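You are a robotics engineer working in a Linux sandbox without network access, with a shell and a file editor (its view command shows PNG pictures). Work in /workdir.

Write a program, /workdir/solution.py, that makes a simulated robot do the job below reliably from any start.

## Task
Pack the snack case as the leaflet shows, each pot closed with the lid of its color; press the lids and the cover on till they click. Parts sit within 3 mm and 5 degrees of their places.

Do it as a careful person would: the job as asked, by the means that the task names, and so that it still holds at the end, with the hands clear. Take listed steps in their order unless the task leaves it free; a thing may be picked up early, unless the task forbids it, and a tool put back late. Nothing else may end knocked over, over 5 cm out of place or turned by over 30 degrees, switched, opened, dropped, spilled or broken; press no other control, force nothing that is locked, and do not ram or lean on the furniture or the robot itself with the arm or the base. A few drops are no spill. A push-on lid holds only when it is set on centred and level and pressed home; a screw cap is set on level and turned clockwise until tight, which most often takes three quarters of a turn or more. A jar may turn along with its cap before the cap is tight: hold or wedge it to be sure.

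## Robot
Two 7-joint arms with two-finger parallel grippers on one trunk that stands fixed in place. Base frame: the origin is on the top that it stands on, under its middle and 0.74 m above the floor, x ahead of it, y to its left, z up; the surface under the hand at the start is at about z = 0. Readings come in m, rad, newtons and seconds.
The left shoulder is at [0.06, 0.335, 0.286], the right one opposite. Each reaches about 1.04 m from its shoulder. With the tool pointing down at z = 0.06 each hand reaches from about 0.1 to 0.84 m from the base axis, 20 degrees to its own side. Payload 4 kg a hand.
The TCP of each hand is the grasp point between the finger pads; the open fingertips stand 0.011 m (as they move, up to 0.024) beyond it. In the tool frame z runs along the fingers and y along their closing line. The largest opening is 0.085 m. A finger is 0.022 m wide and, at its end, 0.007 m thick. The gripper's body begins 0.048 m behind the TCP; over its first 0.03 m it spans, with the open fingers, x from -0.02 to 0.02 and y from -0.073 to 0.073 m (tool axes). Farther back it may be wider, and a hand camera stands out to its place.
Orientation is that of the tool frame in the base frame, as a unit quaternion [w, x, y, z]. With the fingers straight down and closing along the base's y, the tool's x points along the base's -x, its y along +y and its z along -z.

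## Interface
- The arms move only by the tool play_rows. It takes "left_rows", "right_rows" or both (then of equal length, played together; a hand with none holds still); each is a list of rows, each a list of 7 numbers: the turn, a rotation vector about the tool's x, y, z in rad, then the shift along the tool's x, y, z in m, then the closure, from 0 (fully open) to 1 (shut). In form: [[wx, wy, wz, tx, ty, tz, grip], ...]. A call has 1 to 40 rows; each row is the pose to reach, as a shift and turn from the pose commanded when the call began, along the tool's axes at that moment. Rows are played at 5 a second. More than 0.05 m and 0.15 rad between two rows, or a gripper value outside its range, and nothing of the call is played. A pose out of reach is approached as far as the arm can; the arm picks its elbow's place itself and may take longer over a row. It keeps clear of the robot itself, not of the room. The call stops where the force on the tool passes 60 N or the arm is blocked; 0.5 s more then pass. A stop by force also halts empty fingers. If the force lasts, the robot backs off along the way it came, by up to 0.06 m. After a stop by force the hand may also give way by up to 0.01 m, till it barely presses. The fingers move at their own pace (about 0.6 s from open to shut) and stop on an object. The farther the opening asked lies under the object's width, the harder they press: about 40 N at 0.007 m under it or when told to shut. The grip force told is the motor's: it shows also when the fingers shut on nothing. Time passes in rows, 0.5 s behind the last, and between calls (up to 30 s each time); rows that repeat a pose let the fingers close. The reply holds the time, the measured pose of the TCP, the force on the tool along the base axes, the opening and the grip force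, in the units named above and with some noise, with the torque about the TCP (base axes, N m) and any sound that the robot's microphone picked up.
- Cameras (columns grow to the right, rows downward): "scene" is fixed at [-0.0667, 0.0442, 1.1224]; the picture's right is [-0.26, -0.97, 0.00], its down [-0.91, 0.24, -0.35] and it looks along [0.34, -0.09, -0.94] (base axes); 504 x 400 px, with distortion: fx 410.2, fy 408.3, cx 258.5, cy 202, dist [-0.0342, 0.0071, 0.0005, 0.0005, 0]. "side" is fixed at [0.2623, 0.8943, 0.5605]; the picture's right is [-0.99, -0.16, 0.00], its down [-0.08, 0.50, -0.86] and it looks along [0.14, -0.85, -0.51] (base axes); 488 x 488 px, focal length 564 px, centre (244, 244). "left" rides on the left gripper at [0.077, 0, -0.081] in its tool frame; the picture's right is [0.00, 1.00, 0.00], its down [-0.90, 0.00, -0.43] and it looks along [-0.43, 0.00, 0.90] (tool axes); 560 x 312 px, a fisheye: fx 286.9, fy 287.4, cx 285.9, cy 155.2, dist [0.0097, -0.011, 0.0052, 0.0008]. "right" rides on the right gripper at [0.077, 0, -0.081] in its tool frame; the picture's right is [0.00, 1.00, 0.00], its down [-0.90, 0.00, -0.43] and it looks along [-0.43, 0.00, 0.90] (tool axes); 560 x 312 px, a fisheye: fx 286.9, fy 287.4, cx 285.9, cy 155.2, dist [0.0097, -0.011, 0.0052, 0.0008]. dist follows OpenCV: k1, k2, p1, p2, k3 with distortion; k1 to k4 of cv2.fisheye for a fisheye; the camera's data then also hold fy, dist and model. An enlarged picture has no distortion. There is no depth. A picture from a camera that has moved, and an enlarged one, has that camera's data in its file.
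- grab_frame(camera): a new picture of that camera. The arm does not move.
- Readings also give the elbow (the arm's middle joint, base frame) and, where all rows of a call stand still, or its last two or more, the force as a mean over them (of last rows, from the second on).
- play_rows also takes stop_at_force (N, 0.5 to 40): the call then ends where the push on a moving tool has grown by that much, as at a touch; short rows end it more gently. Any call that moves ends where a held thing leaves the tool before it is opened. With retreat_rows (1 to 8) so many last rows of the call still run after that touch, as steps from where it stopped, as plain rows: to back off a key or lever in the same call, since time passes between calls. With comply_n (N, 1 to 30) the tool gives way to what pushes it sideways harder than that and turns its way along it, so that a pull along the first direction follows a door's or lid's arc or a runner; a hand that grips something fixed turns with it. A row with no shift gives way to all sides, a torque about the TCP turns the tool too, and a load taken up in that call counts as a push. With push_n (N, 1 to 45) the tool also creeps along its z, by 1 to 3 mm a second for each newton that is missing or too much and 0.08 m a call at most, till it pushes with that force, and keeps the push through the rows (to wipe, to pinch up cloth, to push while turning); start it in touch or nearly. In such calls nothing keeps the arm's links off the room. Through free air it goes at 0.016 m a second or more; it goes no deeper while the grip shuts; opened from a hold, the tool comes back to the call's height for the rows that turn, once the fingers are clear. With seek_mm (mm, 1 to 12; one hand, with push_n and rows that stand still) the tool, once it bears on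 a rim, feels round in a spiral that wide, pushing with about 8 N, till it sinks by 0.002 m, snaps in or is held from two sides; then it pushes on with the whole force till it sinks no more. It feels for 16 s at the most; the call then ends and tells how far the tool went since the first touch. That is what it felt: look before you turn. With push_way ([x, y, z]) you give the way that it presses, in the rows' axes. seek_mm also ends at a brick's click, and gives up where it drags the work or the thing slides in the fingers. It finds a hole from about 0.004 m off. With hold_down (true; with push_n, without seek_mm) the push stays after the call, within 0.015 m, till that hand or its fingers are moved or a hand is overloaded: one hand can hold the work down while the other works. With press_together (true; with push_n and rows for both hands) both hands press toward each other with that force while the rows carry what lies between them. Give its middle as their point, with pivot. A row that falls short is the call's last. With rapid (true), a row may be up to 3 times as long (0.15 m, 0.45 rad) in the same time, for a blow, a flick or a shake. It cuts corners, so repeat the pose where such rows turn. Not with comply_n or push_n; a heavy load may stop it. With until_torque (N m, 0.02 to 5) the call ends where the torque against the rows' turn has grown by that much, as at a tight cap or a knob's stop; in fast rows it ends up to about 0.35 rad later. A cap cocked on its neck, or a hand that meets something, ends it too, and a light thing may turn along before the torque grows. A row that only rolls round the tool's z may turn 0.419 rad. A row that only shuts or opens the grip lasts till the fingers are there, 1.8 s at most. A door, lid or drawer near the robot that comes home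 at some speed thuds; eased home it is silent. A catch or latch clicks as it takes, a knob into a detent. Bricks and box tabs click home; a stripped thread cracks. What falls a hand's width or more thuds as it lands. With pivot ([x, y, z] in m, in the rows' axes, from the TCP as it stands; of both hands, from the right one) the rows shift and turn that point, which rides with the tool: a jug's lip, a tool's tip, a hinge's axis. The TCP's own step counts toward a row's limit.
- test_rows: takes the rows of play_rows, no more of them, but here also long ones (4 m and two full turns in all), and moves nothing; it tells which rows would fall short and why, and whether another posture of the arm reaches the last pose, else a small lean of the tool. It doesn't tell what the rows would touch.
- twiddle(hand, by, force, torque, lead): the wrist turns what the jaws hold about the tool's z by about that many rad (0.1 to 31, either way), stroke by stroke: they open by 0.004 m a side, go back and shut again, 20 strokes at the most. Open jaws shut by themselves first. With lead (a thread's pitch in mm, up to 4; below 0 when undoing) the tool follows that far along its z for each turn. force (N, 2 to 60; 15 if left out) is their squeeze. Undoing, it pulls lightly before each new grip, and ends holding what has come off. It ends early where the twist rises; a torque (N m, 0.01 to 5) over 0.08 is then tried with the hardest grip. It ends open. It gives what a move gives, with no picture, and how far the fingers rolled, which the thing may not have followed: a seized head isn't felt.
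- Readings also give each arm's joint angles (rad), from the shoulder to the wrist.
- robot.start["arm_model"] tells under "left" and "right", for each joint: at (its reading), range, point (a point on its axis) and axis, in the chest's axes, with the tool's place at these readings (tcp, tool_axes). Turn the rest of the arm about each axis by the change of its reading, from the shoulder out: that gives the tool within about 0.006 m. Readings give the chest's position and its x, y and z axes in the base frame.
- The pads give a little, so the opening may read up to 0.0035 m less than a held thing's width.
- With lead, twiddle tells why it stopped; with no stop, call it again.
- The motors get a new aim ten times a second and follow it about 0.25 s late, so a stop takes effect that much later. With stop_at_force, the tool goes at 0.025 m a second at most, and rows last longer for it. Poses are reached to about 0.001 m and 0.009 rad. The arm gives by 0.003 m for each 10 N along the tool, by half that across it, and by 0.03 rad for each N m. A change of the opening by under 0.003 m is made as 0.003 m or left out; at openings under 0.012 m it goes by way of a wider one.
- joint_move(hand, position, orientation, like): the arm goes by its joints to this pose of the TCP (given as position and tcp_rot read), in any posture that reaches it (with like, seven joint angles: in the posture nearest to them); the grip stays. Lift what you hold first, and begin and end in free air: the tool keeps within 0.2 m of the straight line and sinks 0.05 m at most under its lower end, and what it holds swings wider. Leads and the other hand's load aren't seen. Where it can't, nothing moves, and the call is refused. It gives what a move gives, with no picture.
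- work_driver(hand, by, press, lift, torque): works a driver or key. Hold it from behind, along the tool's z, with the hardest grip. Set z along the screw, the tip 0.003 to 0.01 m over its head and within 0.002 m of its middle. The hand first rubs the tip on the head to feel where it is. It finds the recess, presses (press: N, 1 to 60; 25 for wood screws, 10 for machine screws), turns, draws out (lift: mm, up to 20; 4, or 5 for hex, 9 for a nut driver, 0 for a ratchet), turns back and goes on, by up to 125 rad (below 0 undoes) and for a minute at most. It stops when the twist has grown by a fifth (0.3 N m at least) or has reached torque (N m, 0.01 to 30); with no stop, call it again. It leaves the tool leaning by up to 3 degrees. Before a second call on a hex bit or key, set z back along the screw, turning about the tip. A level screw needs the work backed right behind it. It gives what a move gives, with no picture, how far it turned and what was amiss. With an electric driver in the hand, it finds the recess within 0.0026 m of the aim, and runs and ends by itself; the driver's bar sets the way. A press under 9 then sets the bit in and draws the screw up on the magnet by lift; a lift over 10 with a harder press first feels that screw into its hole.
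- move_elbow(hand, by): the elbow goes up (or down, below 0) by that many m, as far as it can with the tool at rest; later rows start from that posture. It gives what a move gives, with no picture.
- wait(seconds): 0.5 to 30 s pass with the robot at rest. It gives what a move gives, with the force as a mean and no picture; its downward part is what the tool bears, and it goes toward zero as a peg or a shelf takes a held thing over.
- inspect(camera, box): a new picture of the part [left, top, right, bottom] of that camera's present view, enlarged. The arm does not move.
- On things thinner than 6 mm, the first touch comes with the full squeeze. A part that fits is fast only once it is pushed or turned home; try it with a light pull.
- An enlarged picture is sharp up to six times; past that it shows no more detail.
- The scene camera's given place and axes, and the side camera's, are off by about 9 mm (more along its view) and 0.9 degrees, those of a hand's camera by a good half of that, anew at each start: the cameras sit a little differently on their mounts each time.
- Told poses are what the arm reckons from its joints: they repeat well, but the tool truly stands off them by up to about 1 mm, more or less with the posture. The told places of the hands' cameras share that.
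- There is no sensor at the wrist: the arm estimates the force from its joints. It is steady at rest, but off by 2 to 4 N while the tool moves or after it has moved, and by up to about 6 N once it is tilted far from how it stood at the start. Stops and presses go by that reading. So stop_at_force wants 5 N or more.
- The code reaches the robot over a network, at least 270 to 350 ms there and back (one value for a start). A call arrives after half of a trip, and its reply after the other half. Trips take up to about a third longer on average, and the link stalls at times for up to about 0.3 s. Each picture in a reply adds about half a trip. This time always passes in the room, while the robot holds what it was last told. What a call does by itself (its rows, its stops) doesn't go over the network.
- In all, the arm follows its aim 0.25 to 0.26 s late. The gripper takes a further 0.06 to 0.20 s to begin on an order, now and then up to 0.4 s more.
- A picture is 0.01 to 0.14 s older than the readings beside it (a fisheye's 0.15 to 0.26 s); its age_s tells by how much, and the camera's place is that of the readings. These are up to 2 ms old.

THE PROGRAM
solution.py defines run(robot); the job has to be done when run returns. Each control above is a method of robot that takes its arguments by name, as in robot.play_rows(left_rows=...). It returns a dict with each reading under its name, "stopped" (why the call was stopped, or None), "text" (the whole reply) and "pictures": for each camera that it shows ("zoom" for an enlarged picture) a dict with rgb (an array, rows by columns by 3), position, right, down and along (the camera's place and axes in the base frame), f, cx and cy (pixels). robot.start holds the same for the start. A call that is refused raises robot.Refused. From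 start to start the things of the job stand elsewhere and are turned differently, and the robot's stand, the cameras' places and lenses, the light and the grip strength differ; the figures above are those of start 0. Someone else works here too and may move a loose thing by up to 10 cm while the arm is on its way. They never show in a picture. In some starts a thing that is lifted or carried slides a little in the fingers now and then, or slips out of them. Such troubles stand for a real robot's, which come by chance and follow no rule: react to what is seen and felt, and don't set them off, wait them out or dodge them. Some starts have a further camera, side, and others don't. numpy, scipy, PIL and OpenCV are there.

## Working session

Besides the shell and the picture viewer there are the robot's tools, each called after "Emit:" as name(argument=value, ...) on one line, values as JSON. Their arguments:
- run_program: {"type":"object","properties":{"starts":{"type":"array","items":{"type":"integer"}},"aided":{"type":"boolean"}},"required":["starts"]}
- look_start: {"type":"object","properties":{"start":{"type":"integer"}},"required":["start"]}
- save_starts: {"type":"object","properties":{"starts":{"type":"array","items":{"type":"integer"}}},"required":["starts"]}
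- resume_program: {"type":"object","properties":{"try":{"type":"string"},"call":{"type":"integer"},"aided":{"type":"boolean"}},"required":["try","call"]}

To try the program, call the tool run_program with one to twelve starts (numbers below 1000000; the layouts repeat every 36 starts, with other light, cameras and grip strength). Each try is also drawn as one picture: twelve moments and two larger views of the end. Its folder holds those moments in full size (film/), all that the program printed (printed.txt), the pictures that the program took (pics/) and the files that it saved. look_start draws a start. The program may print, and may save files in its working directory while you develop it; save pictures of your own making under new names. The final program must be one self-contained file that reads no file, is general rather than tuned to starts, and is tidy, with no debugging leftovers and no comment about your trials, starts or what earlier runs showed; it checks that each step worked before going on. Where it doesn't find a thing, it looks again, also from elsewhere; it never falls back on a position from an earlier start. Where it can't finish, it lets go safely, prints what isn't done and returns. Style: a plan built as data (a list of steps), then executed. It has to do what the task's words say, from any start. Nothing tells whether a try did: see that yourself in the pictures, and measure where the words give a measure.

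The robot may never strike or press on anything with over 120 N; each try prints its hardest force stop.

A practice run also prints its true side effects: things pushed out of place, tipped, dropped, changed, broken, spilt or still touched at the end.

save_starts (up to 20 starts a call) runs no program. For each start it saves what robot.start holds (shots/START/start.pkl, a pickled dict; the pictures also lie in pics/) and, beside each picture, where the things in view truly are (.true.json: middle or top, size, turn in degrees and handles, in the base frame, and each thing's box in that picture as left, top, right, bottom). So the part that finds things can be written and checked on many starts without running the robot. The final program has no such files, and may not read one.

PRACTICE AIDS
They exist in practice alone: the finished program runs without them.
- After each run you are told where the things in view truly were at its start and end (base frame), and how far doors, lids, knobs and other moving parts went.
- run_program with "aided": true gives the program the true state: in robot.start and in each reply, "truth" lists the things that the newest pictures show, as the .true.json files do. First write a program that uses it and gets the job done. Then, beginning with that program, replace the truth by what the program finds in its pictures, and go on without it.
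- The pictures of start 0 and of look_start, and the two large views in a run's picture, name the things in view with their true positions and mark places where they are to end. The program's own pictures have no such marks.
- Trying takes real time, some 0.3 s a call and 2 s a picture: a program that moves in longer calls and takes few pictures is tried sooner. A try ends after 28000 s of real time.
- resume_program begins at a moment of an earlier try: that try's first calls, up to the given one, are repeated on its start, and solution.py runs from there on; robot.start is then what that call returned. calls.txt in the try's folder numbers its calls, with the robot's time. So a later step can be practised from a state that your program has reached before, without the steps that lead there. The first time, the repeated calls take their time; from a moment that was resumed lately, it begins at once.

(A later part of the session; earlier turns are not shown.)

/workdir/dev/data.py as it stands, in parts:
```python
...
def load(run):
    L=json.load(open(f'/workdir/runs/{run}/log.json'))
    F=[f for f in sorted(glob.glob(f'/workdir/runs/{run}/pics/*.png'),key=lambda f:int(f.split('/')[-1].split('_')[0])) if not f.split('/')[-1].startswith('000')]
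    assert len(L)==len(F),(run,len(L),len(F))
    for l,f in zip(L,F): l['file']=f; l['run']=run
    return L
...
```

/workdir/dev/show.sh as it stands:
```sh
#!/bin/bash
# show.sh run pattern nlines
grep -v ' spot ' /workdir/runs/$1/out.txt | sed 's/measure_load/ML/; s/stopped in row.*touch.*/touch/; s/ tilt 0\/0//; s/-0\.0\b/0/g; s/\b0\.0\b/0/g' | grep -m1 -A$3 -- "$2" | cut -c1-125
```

Emit:
run_program(starts=[1,3,5,6,7,8], aided=true)

```text
start 1: the program ran to its end; ended at 648 s after 466 calls; force stops 0; side effects: none; picture: runs/021_start1/film.png
truly, at the start (base frame, m): snack case middle [0.361, -0.099, 0.028], turned -92.0 degrees; long divider middle [0.298, -0.404, 0.03], turned -90.0 degrees; short divider middle [0.258, -0.404, 0.03], turned -90.0 degrees; short divider middle [0.218, -0.403, 0.03], turned -90.0 degrees; red dip pot middle [0.36, 0.223, 0.023], turned -89.0 degrees; yellow dip pot middle [0.361, 0.138, 0.023], turned -89.0 degrees; blue dip pot middle [0.321, 0.299, 0.023], turned -6.0 degrees; raisin box middle [0.448, 0.194, 0.016], turned -113.0 degrees; mini cracker pack middle [0.449, 0.28, 0.02], turned 148.0 degrees; oat bite pack middle [0.171, 0.111, 0.01], turned 52.0 degrees; red dip pot lid middle [0.218, 0.032, 0.006], turned 153.0 degrees; yellow dip pot lid middle [0.269, 0.155, 0.011], turned 109.0 degrees; blue dip pot lid middle [0.225, -0.157, 0.006], turned -70.0 degrees; snack case cover middle [0.407, -0.404, 0.02], turned -90.0 degrees; white tray middle [0.343, -0.404, 0.012], turned -90.0 degrees; white tray middle [0.36, 0.223, 0.006], turned -89.0 degrees
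truly, at the end (base frame, m): snack case middle [0.362, -0.097, 0.028], turned -92.0 degrees; long divider middle [0.362, -0.096, 0.027], turned -92.0 degrees; short divider middle [0.364, -0.056, 0.027], turned -3.0 degrees; short divider middle [0.218, -0.403, 0.03], turned -90.0 degrees; red dip pot middle [0.36, 0.223, 0.023], turned -89.0 degrees; yellow dip pot middle [0.361, 0.138, 0.023], turned -89.0 degrees; blue dip pot middle [0.321, 0.299, 0.023], turned -6.0 degrees; raisin box middle [0.448, 0.194, 0.016], turned -113.0 degrees; mini cracker pack middle [0.449, 0.28, 0.02], turned 148.0 degrees; oat bite pack middle [0.171, 0.111, 0.01], turned 52.0 degrees; red dip pot lid middle [0.218, 0.032, 0.006], turned 153.0 degrees; yellow dip pot lid middle [0.269, 0.155, 0.011], turned 109.0 degrees; blue dip pot lid middle [0.225, -0.157, 0.006], turned -70.0 degrees; snack case cover middle [0.407, -0.404, 0.02], turned -90.0 degrees; white tray middle [0.343, -0.404, 0.012], turned -90.0 degrees
Stopped: the first short divider would not go into its place.
 real 1162

start 3: the program ran to its end; ended at 403 s after 224 calls; force stops 0; side effects: none; picture: runs/021_start3/film.png
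truly, at the start (base frame, m): snack case middle [0.355, -0.04, 0.028], turned -90.0 degrees; long divider middle [0.303, -0.329, 0.03], turned -87.0 degrees; short divider middle [0.263, -0.332, 0.03], turned -87.0 degrees; short divider middle [0.223, -0.334, 0.03], turned -87.0 degrees; red dip pot middle [0.365, 0.25, 0.023], turned -88.0 degrees; yellow dip pot middle [0.102, 0.14, 0.018], turned 2.0 degrees; blue dip pot middle [0.362, 0.335, 0.023], turned -88.0 degrees; raisin box middle [0.48, 0.206, 0.016], turned 101.0 degrees; mini cracker pack middle [0.23, -0.004, 0.015], turned 96.0 degrees; oat bite pack middle [0.483, 0.438, 0.01], turned 158.0 degrees; red dip pot lid middle [0.336, 0.438, 0.006], turned 22.0 degrees; yellow dip pot lid middle [0.254, 0.356, 0.011], turned -136.0 degrees; blue dip pot lid middle [0.334, 0.174, 0.011], turned 127.0 degrees; snack case cover middle [0.411, -0.323, 0.02], turned -87.0 degrees; leaflet middle [0.641, -0.079, 0.133], turned -91.0 degrees; white tray middle [0.365, 0.25, 0.006], turned -88.0 degrees
truly, at the end (base frame, m): snack case middle [0.355, -0.04, 0.028], turned -90.0 degrees; long divider middle [0.355, -0.04, 0.027], turned -90.0 degrees; short divider middle [0.355, 0.0, 0.027], turned 0.0 degrees; short divider middle [0.355, -0.08, 0.027], turned 0.0 degrees; red dip pot middle [0.395, 0.04, 0.024], turned 51.0 degrees; yellow dip pot middle [0.315, -0.04, 0.024], turned -43.0 degrees; blue dip pot middle [0.396, -0.121, 0.024], turned 138.0 degrees; raisin box middle [0.48, 0.206, 0.016], turned 101.0 degrees; mini cracker pack middle [0.23, -0.004, 0.015], turned 96.0 degrees; oat bite pack middle [0.483, 0.438, 0.01], turned 158.0 degrees; red dip pot lid middle [0.336, 0.438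, 0.006], turned 22.0 degrees; yellow dip pot lid middle [0.254, 0.356, 0.011], turned -136.0 degrees; blue dip pot lid middle [0.396, -0.121, 0.041], turned 172.0 degrees; snack case cover middle [0.411, -0.323, 0.02], turned -87.0 degrees; white tray middle [0.347, -0.327, 0.012], turned -87.0 degrees
Stopped: the yellow lid would not go into its place.
 real 551

start 5: the program ran to its end; ended at 173 s after 90 calls; force stops 0; side effects: none; picture: runs/021_start5/film.png
truly, at the start (base frame, m): snack case middle [0.334, 0.006, 0.028], turned -95.0 degrees; long divider middle [0.3, -0.299, 0.03], turned -93.0 degrees; short divider middle [0.26, -0.297, 0.03], turned -93.0 degrees; short divider middle [0.22, -0.295, 0.03], turned -93.0 degrees; red dip pot middle [0.345, 0.305, 0.023], turned -90.0 degrees; yellow dip pot middle [0.616, 0.274, 0.018], turned 58.0 degrees; blue dip pot middle [0.251, 0.321, 0.023], turned 95.0 degrees; raisin box middle [0.53, 0.249, 0.011], turned -8.0 degrees; mini cracker pack middle [0.449, 0.406, 0.02], turned -136.0 degrees; oat bite pack middle [0.365, 0.199, 0.015], turned -81.0 degrees; red dip pot lid middle [0.16, 0.275, 0.006], turned -106.0 degrees; yellow dip pot lid middle [0.087, 0.105, 0.006], turned 23.0 degrees; blue dip pot lid middle [0.17, 0.11, 0.006], turned -12.0 degrees; snack case cover middle [0.409, -0.304, 0.02], turned -93.0 degrees; leaflet middle [0.638, -0.002, 0.133], turned -88.0 degrees; white tray middle [0.345, 0.305, 0.006], turned -90.0 degrees
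truly, at the end (base frame, m): snack case middle [0.335, 0.006, 0.028], turned -95.0 degrees; long divider middle [0.335, 0.005, 0.027], turned -95.0 degrees; short divider middle [0.26, -0.297, 0.03], turned -93.0 degrees; short divider middle [0.22, -0.295, 0.03], turned -93.0 degrees; red dip pot middle [0.345, 0.305, 0.023], turned -90.0 degrees; yellow dip pot middle [0.616, 0.274, 0.018], turned 58.0 degrees; blue dip pot middle [0.251, 0.321, 0.023], turned 95.0 degrees; raisin box middle [0.53, 0.249, 0.011], turned -8.0 degrees; mini cracker pack middle [0.449, 0.406, 0.02], turned -136.0 degrees; oat bite pack middle [0.365, 0.199, 0.015], turned -81.0 degrees; red dip pot lid middle [0.16, 0.275, 0.006], turned -106.0 degrees; yellow dip pot lid middle [0.087, 0.105, 0.006], turned 23.0 degrees; blue dip pot lid middle [0.17, 0.11, 0.006], turned -12.0 degrees; snack case cover middle [0.409, -0.304, 0.02], turned -93.0 degrees
Stopped: the first short divider would not go into its place.
 real 223

start 6: the program ran to its end; ended at 551 s after 321 calls; force stops 0; side effects: none; picture: runs/021_start6/film.png
truly, at the start (base frame, m): snack case middle [0.348, -0.017, 0.028], turned -91.0 degrees; long divider middle [0.306, -0.305, 0.03], turned -88.0 degrees; short divider middle [0.266, -0.306, 0.03], turned -88.0 degrees; short divider middle [0.226, -0.307, 0.03], turned -88.0 degrees; red dip pot middle [0.346, 0.303, 0.023], turned -90.0 degrees; yellow dip pot middle [0.145, 0.231, 0.018], turned 178.0 degrees; blue dip pot middle [0.345, 0.388, 0.023], turned -90.0 degrees; raisin box middle [0.573, 0.292, 0.011], turned 112.0 degrees; mini cracker pack middle [0.068, 0.223, 0.015], turned 70.0 degrees; oat bite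 pack middle [0.46, 0.517, 0.01], turned -137.0 degrees; red dip pot lid middle [0.141, 0.427, 0.006], turned 2.0 degrees; yellow dip pot lid middle [0.445, 0.379, 0.011], turned -33.0 degrees; blue dip pot lid middle [0.147, -0.095, 0.006], turned -53.0 degrees; snack case cover middle [0.415, -0.302, 0.02], turned -88.0 degrees; white tray middle [0.346, 0.303, 0.006], turned -90.0 degrees; leaflet middle [0.635, 0.01, 0.133], turned -90.0 degrees
truly, at the end (base frame, m): snack case middle [0.347, -0.017, 0.028], turned -92.0 degrees; long divider middle [0.347, -0.017, 0.027], turned -92.0 degrees; short divider middle [0.349, 0.023, 0.027], turned 178.0 degrees; short divider middle [0.346, -0.057, 0.027], turned -2.0 degrees; red dip pot middle [0.39, 0.062, 0.024], turned 58.0 degrees; yellow dip pot middle [0.305, -0.015, 0.024], turned -19.0 degrees; blue dip pot middle [0.384, -0.098, 0.024], turned 117.0 degrees; raisin box middle [0.573, 0.292, 0.011], turned 112.0 degrees; mini cracker pack middle [0.068, 0.223, 0.015], turned 70.0 degrees; oat bite pack middle [0.46, 0.517, 0.01], turned -137.0 degrees; red dip pot lid middle [0.141, 0.427, 0.006], turned 2.0 degrees; yellow dip pot lid middle [0.305, -0.015, 0.041], turned -169.0 degrees; blue dip pot lid middle [0.384, -0.098, 0.041], turned 170.0 degrees; snack case cover middle [0.415, -0.302, 0.02], turned -88.0 degrees; white tray middle [0.346, 0.303, 0.006], turned -90.0 degrees
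Stopped: the red lid would not go into its place.
 real 726

start 7: the program ran to its end; ended at 766 s after 423 calls; force stops 0; side effects: none; picture: runs/021_start7/film.png
truly, at the start (base frame, m): snack case middle [0.362, -0.08, 0.028], turned -89.0 degrees; long divider middle [0.297, -0.387, 0.03], turned -86.0 degrees; short divider middle [0.257, -0.39, 0.03], turned -86.0 degrees; short divider middle [0.217, -0.393, 0.03], turned -86.0 degrees; red dip pot middle [0.345, 0.205, 0.023], turned -90.0 degrees; yellow dip pot middle [0.433, 0.138, 0.023], turned -114.0 degrees; blue dip pot middle [0.368, 0.297, 0.023], turned -117.0 degrees; raisin box middle [0.489, 0.005, 0.011], turned -108.0 degrees; mini cracker pack middle [0.588, 0.165, 0.015], turned 94.0 degrees; oat bite pack middle [0.526, 0.395, 0.01], turned -162.0 degrees; red dip pot lid middle [0.049, 0.141, 0.006], turned -160.0 degrees; yellow dip pot lid middle [0.179, -0.066, 0.006], turned -74.0 degrees; blue dip pot lid middle [0.263, 0.197, 0.011], turned 131.0 degrees; snack case cover middle [0.405, -0.379, 0.02], turned -86.0 degrees; leaflet middle [0.637, -0.114, 0.133], turned -89.0 degrees; white tray middle [0.345, 0.205, 0.006], turned -90.0 degrees
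truly, at the end (base frame, m): snack case middle [0.362, -0.08, 0.028], turned -89.0 degrees; long divider middle [0.362, -0.08, 0.027], turned -89.0 degrees; short divider middle [0.361, -0.04, 0.027], turned 1.0 degrees; short divider middle [0.363, -0.12, 0.027], turned 2.0 degrees; red dip pot middle [0.401, 0.002, 0.024], turned 137.0 degrees; yellow dip pot middle [0.322, -0.078, 0.024], turned -128.0 degrees; blue dip pot middle [0.404, -0.16, 0.024], turned 49.0 degrees; raisin box middle [0.32, -0.001, 0.017], turned -88.0 degrees; mini cracker pack middle [0.402, -0.08, 0.021], turned -89.0 degrees; oat bite pack middle [0.323, -0.161, 0.016], turned -89.0 degrees; red dip pot lid middle [0.401, 0.002, 0.041], turned 3.0 degrees; yellow dip pot lid middle [0.322, -0.078, 0.041], turned -104.0 degrees; blue dip pot lid middle [0.404, -0.16, 0.041], turned -152.0 degrees; snack case cover middle [0.362, -0.08, 0.063], turned -89.0 degrees; white tray middle [0.341, -0.384, 0.012], turned -86.0 degrees
 real 1077

start 8: the program ran to its end; ended at 164 s after 86 calls; force stops 0; side effects: none; picture: runs/021_start8/film.png
truly, at the start (base frame, m): snack case middle [0.324, -0.007, 0.028], turned -96.0 degrees; long divider middle [0.248, -0.306, 0.03], turned -96.0 degrees; short divider middle [0.208, -0.302, 0.03], turned -96.0 degrees; short divider middle [0.169, -0.298, 0.03], turned -96.0 degrees; red dip pot middle [0.295, 0.305, 0.023], turned -90.0 degrees; yellow dip pot middle [0.123, -0.053, 0.018], turned -63.0 degrees; blue dip pot middle [0.206, 0.346, 0.023], turned 36.0 degrees; raisin box middle [0.498, 0.325, 0.011], turned -72.0 degrees; mini cracker pack middle [-0.048, 0.108, 0.015], turned -164.0 degrees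; oat bite pack middle [0.576, 0.268, 0.01], turned -115.0 degrees; red dip pot lid middle [0.49, 0.433, 0.006], turned -72.0 degrees; yellow dip pot lid middle [0.164, 0.091, 0.006], turned 152.0 degrees; blue dip pot lid middle [0.199, 0.249, 0.011], turned -97.0 degrees; snack case cover middle [0.357, -0.318, 0.02], turned -96.0 degrees; leaflet middle [0.593, -0.018, 0.133], turned -89.0 degrees; white tray middle [0.295, 0.305, 0.006], turned -90.0 degrees
truly, at the end (base frame, m): snack case middle [0.324, -0.007, 0.028], turned -96.0 degrees; long divider middle [0.325, -0.007, 0.027], turned -96.0 degrees; short divider middle [0.208, -0.302, 0.03], turned -96.0 degrees; short divider middle [0.169, -0.298, 0.03], turned -96.0 degrees; red dip pot middle [0.295, 0.305, 0.023], turned -90.0 degrees; yellow dip pot middle [0.123, -0.053, 0.018], turned -63.0 degrees; blue dip pot middle [0.206, 0.346, 0.023], turned 36.0 degrees; raisin box middle [0.498, 0.325, 0.011], turned -72.0 degrees; mini cracker pack middle [-0.048, 0.108, 0.015], turned -164.0 degrees; oat bite pack middle [0.576, 0.268, 0.01], turned -115.0 degrees; red dip pot lid middle [0.49, 0.433, 0.006], turned -72.0 degrees; yellow dip pot lid middle [0.164, 0.091, 0.006], turned 152.0 degrees; blue dip pot lid middle [0.199, 0.249, 0.011], turned -97.0 degrees; snack case cover middle [0.357, -0.318, 0.02], turned -96.0 degrees; white tray middle [0.293, -0.311, 0.012], turned -96.0 degrees; white tray middle [0.295, 0.305, 0.006], turned -90.0 degrees
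Stopped: the first short divider would not go into its place.
 real 221
```

```bash
cd /workdir; dev/show.sh 021_start1 '== first' 26; echo ---5; dev/show.sh 021_start5 '== first' 8; echo ---8; dev/show.sh 021_start8 '== first' 6; echo ---3; dev/show.sh 021_start3 '== yellow lid' 3; echo ---6;  dev/show.sh 021_start6 '== red lid' 4
```

```text
[74] 147s == first short divider
  [79] approach left [1.58 0.17] [-24.   0.  44.] 
  [80] measure e(-0.2,0.6,0,-0.3) di86/70 di86/70
  [82] measure e(-0.4,0.6,0,-0.2) di79/54 di79/54
   [84] stopped in row 5 (left hand): the held thing left the tool; the commanded pose is now the measured o
first short divider: it has slipped out
[84] 167s !! regroup di79/54 di79/54
  [86] aim_camera True left [ 0.26 -0.36  0.22] [1.57 0.35] 
  [89] aim_camera True left [ 0.23 -0.37  0.22] [2.35 0.35] 
  [92] aim_camera True left [ 0.23 -0.37  0.22] [2.36 0.35] 
  [93] aim_camera False left [ 0.23 -0.37  0.22] [2.36 0.35] 
  [96] aim_camera False right [ 0.25 -0.68  0.25] [ 1.58 -0.01] 
  [98] aim_camera True right [ 0.43 -0.3   0.22] [-3.14 -0.  ] 
  [104] approach left [1.57 0.35] [-28.   0.  45.] 
  [105] measure !!e(0.2,-14.5,0,-0.1) di47/70 di47/70
  [107] measure !!e(-0.3,-14.5,0,0) di77/56 di77/56
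  [113] aim_camera True right [ 0.39 -0.17  0.25] [ 1.83 -0.4 ] 
  [115] ML 15.3 91.2 e(0.3,-0.3,0.5,0) tilt 1/0 ca76/189 ca76/189 di93/36 ca72/141 ca73/141 di43/115 di62/111
  [118] ML 0.8 55.9 e(-1.2,0.5,0.8,0) tilt 0/1 ca75/179 ca75/179 di95/37 ca70/156 ca73/156 di79/104 di79/104
   [119] touch
  [119] has_settled !! no 0.6 19.3  
  [122] ML 0.9 55.1 e(-0.1,-0.4,0,-0.1) ca73/179 ca73/179 di97/37 ca67/156 ca70/156 di80/104 di80/104
  [128] ML 0.5 55.9 e(-0.2,-0.8,0.9,-0.1) ca71/172 ca71/172 di97/37 ca66/156 ca69/156 di78/105 di78/105
   [129] touch
  [129] has_settled !! no 0.5 19.1  
  [132] ML 0.6 55.0 e(-1.0,-0.6,-0.1,0) ca73/178 ca73/178 di97/37 ca68/157 ca71/156 di80/104 di80/104
  [138] ML 0.3 56.6 e(-0.5,-1.2,0.3,0) ca73/178 ca73/178 di97/37 ca68/157 ca70/156 di77/106 di77/106
---5
[84] 158s == first short divider
first short divider: no hand can take it
[84] 158s !! regroup 
first short divider: no hand can take it
[84] 158s !! regroup 
first short divider: no hand can take it
[84] 158s !! regroup 
first short divider: no hand can take it
[84] 158s !! regroup 
---8
[80] 150s == first short divider
first short divider: no hand can take it
[80] 150s !! regroup 
first short divider: no hand can take it
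[80] 150s !! regroup 
first short divider: no hand can take it
[80] 150s !! regroup 
---3
[221] 396s == yellow lid
yellow lid: no hand can take it
[221] 396s !! regroup 
yellow lid: no hand can take it
---6
[267] 492s == red lid
   [272] right hand out of reach, approached as far as the arm can: row 32 (row 32: the arm would meet the ro
red lid: the right arm was held up on its way
[272] 509s !! regroup 
  [275] approach right [-0.78  0.35] [-3.  3. 25.] 
```

```bash
cd /workdir && dev/show.sh 021_start7 '== blue lid' 16; dev/show.sh 021_start7 '== review' 30; cd dev; OMP_NUM_THREADS=1 python3 fin.py '021*'; grep -h "push 25" ../runs/021_start[36]/out.txt
```

```text
[208] 396s == blue lid
  [210] approach right [2.61 0.  ] [-0.  0. 23.] 
  [211] measure e(-0.3,0.1,-0.5,0) li28/96 li28/96
  [213] measure e(-0.5,0.1,-0.5,0) li41/92 li41/92
  [218] ML 0.6 60.7 e(0,0,-0.8,0) ca54/315 ca54/315 po41/62 po41/62 li31/88 li31/89
  [223] ML 0.1 11.8 e(-0.6,0.2,-0.7,0) li23/88 li25/89
  [225] has_settled ok 0.7 2.0 e(-0.2,0.6,0.5,0) li23/88 li22/89
  [228] measure e(-0.4,0.2,0.5,0) li34/96 li35/96
  [228] check stray 0.3 2.0 e(-0.3,0,0.5,0) li34/96 li35/96
   [232] push 15 [-1.5, -4.1, 17.0] [ 404.1 -159.6   70.9]
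   [233] heard: snap | push 25 [-1.0, -3.0, 24.7] [ 403.8 -159.9   69.8]
  [236] measure e(-1.0,0,-0.5,0) li34/96 li35/96
  [236] check e(-1.2,0.1,-0.5,0) li34/96 li35/96
  [236] press  li34/96 li35/96
[236] 440s == yellow lid
  [241] approach left [2.88 0.  ] [-0.  0. 23.] 
  [242] measure e(0.3,0.2,-0.5,0) li36/96 li36/96
[358] 650s == review
  [360] aim_camera True left [ 0.36 -0.03  0.22] [1.57 0.35] 
[361] 653s == red pot
  [366] approach right [-0.76  0.  ] [ 0.  0. 23.] 
  [367] measure e(0,-0.7,-0.5,0) li35/96 li35/96
  [369] measure e(0,-0.5,-0.5,0) li34/92 li34/92
  [374] ML 1.0 59.9 e(0.7,-0.1,0.4,0) ca54/192 ca54/192 li24/86 li26/93
  [381] has_settled ok 0.4 0 e(0.2,-0.5,-0.5,0) li25/86 li25/86
  [384] measure e(-1.1,-0.5,-0.5,0) li40/96 li40/96
  [384] check stray 0.7 0 e(-0.1,-0.2,-0.5,0) li40/96 li40/96
[384] 699s == cover
  [386] approach right [-1.49 -0.  ] [-0.  0. 38.] 
  [387] measure e(-0.3,0.1,0,0.7) co82/52 co82/52
  [389] measure e(-0.4,-0.2,0,0.7) co81/58 co81/58
  [395] aim_camera True left [ 0.46 -0.02  0.25] [-2.61 -0.4 ] 
  [397] ML 0.9 41.4 e(-0.8,1.0,-0.1,-0.1) ca36/245 ca36/245 co72/28 ca47/378 ca48/379 co51/31 co49/32
  [403] ML 0.4 15.7 e(0.1,0.5,0.2,0) ca34/230 ca34/230 co68/30 ca42/346 ca43/346 co58/29 co58/29
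  [404] has_settled ok 0.6 1.2  
  [407] measure e(-0.4,-0.4,1.0,0.4) co78/52 co78/52
  [407] check stray 0.4 2.0 e(0,0.3,1.0,0) co78/52 co78/52
   [411] push 15 [-0.3, -3.6, 15.1] [362.  -79.8 103.2]
   [412] push 25 [-0.2, -2.9, 25.8] [362.  -79.5 103. ]
   [413] push 35 [-1.7, -4.9, 35.7] [362.2 -79.4 102.9]
   [414] heard: snap | push 45 [-2.8, -5.5, 46.8] [361.8 -79.8 101.9]
  [417] measure e(-0.1,0,0,0.4) co81/52 co81/52
  [417] check stray 0.2 0 e(0,0.2,0,0) co81/52 co81/52
  [417] press  co81/52 co81/52
[417] 752s !! regroup co81/52 co81/52
021_start1  -- -- -- -- -- -- -- -- -- --
021_start3  0.8 0.4 0.6 L -- -- -- -- -- --
021_start5  -- -- -- -- -- -- -- -- -- --
021_start6  1.0 1.7 0.2 L L -- -- -- -- --
021_start7  0.4 2.7 0.9 L L L 0.1 0.8 0.7 0.0
021_start8  -- -- -- -- -- -- -- -- -- --
mean [-0.2 -0.1] sd [0.88, 0.55]
   [236] heard: snap | push 25 [-1.7, 2.0, 26.2] [ 385.9 -100.2   69.1]
   [264] heard: snap | push 25 [-0.6, 3.0, 24.3] [306.9 -16.6  69.4]
```

```bash
cd /workdir && dev/show.sh 021_start6 '== red lid' 22 | tail -19; grep "spot.*divider" runs/021_start[58]/out.txt | cut -c1-120; dev/show.sh 021_start7 '== yellow pot' 9;  dev/show.sh 021_start7 '== yellow lid' 28 | grep -v "ML\|approach"; python3 - <<'E'
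import pickle
L=pickle.load(open('runs/021_start6/rec.pkl','rb'))
for i in range(268,274):
    n,k,r=L[i]; print(i,n,list(k)[:1],len(list(k.values())[0]), r if isinstance(r,str) else [l[:260] for l in r['text'].split('\n') if not l.startswith(('left_','right_','chest','t:','left j','right j'))])
E
```

```text
  [275] approach right [-0.78  0.35] [-3.  3. 25.] 
  [276] measure e(-0.5,0.2,-0.5,0) li39/96 li39/96
   [277] right hand out of reach, approached as far as the arm can: row 1 (row 1: the arm would meet the robo
   [279] right hand out of reach, approached as far as the arm can: row 1 (row 1: the arm would meet the robo
red lid: the red lid is not where it was
[279] 517s !! regroup li39/96 li39/96
   [280] right hand out of reach, approached as far as the arm can: row 1 (row 1: the arm would meet the robo
  [281] aim_camera False right [0.14 0.42 0.1 ] [-0.78  0.35] 
red lid: the right arm has no clear way
[285] 521s !! regroup 
   [286] right hand out of reach, approached as far as the arm can: row 1 (row 1: the arm would meet the robo
  [287] aim_camera False right [0.14 0.42 0.1 ] [-0.78  0.35] 
red lid: the right arm has no clear way
[291] 526s !! regroup 
   [292] right hand out of reach, approached as far as the arm can: row 1 (row 1: the arm would meet the robo
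  [293] aim_camera False right [0.14 0.42 0.1 ] [-0.78  0.35] 
red lid: the right arm has no clear way
[297] 531s !! regroup 
   [298] right hand out of reach, approached as far as the arm can: row 1 (row 1: the arm would meet the robo
runs/021_start5/out.txt:  [51] spot long divider [ 0.3   -0.299  0.009] di52/349 di22/403
runs/021_start5/out.txt:  [51] spot first short divider [ 0.26  -0.296  0.009] di50/395 di48/399
runs/021_start5/out.txt:  [51] spot second short divider [ 0.26  -0.296  0.009] di48/397 di48/463
runs/021_start5/out.txt:  [51] spot divider tray [ 0.345 -0.3    0.   ] tr55/292
runs/021_start8/out.txt:  [51] spot long divider [ 0.248 -0.307  0.009] di47/368 di26/252
runs/021_start8/out.txt:  [51] spot first short divider [ 0.208 -0.304  0.009] di46/396 di41/264
runs/021_start8/out.txt:  [51] spot second short divider [ 0.208 -0.304  0.009] di44/496 di43/243
runs/021_start8/out.txt:  [51] spot divider tray [ 0.292 -0.311  0.   ] tr45/375
[167] 315s == yellow pot
  [169] approach left [ 2.88 -0.  ] [-0.  0. 34.] 
  [170] measure e(0,0.1,0,0) po35/96 po34/96
  [172] measure e(-0.3,-0.1,0,0) po36/105 po36/105
  [177] ML 0.9 68.5 e(-0.7,0.2,0.5,0) ca55/287 ca55/287 po30/93 po30/95
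  [183] has_settled ok 0.5 0 e(0,1.4,0,0) po28/92 po28/91
  [186] measure e(0.6,0.7,0,0) po42/96 po42/96
  [186] check stray 0.3 0 e(-0.1,0.1,0,0) po42/96 po42/96
[186] 353s == red pot
  [191] approach right [3.14 0.  ] [-0.  0. 37.] 
[236] 440s == yellow lid
  [242] measure e(0.3,0.2,-0.5,0) li36/96 li36/96
  [244] measure e(0.4,0.4,-0.5,0) li34/91 li34/91
   [255] touch
  [256] has_settled ok 0.4 2.0 e(-0.6,-0.1,0.5,0) li30/88 li30/88
  [259] measure e(-0.3,1.1,0.5,0) li35/96 li35/96
  [259] check stray 0.4 2.0 e(-0.7,0.4,0.5,0) li35/96 li35/96
   [263] push 15 [0.7, 0.2, 14.9] [323.1 -80.3  70.5]
   [264] heard: snap | push 25 [0.9, 2.2, 26.1] [322.8 -80.1  69.6]
  [267] measure e(-0.8,0,-0.5,0) li35/96 li35/96
  [267] check e(-0.9,-0.3,-0.5,0) li35/96 li35/96
  [267] press  li35/96 li35/96
[267] 491s == red lid
  [273] measure e(-0.7,-0.2,-0.5,0) li31/96 li31/96
  [275] measure e(-0.6,-0.3,-0.5,0) li38/91 li38/91
  [284] has_settled ok 1.1 2.0 e(0.2,1.2,-0.5,0) tilt 0/5 li28/92 li27/93
  [287] measure e(0,-0.1,0.5,0) li34/96 li34/96
  [287] check stray 0.7 2.0 e(0.6,0.2,0.5,0) li34/96 li34/96
   [291] heard: snap | push 15 [0.1, -1.2, 15.2] [400.1  -0.1  69.8]
  [294] measure e(-0.6,-0.8,-0.5,0) li41/96 li41/96
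  [294] check e(0,-0.3,-0.5,0) li41/96 li41/96
  [294] press  li41/96 li41/96
[294] 541s == oat bite pack
268 test_rows ['left_rows'] 13 ['every row is in reach']
269 test_rows ['left_rows'] 13 ['every row is in reach']
270 play_rows ['left_rows'] 33 []
271 test_rows ['right_rows'] 22 ['every row is in reach']
272 play_rows ['right_rows'] 33 ["right hand out of reach, approached as far as the arm can: row 32 (row 32: the arm would meet the robot's body; short by 0.014 m and 0.035 rad)"]
273 play_rows ['right_rows'] 1 []
```

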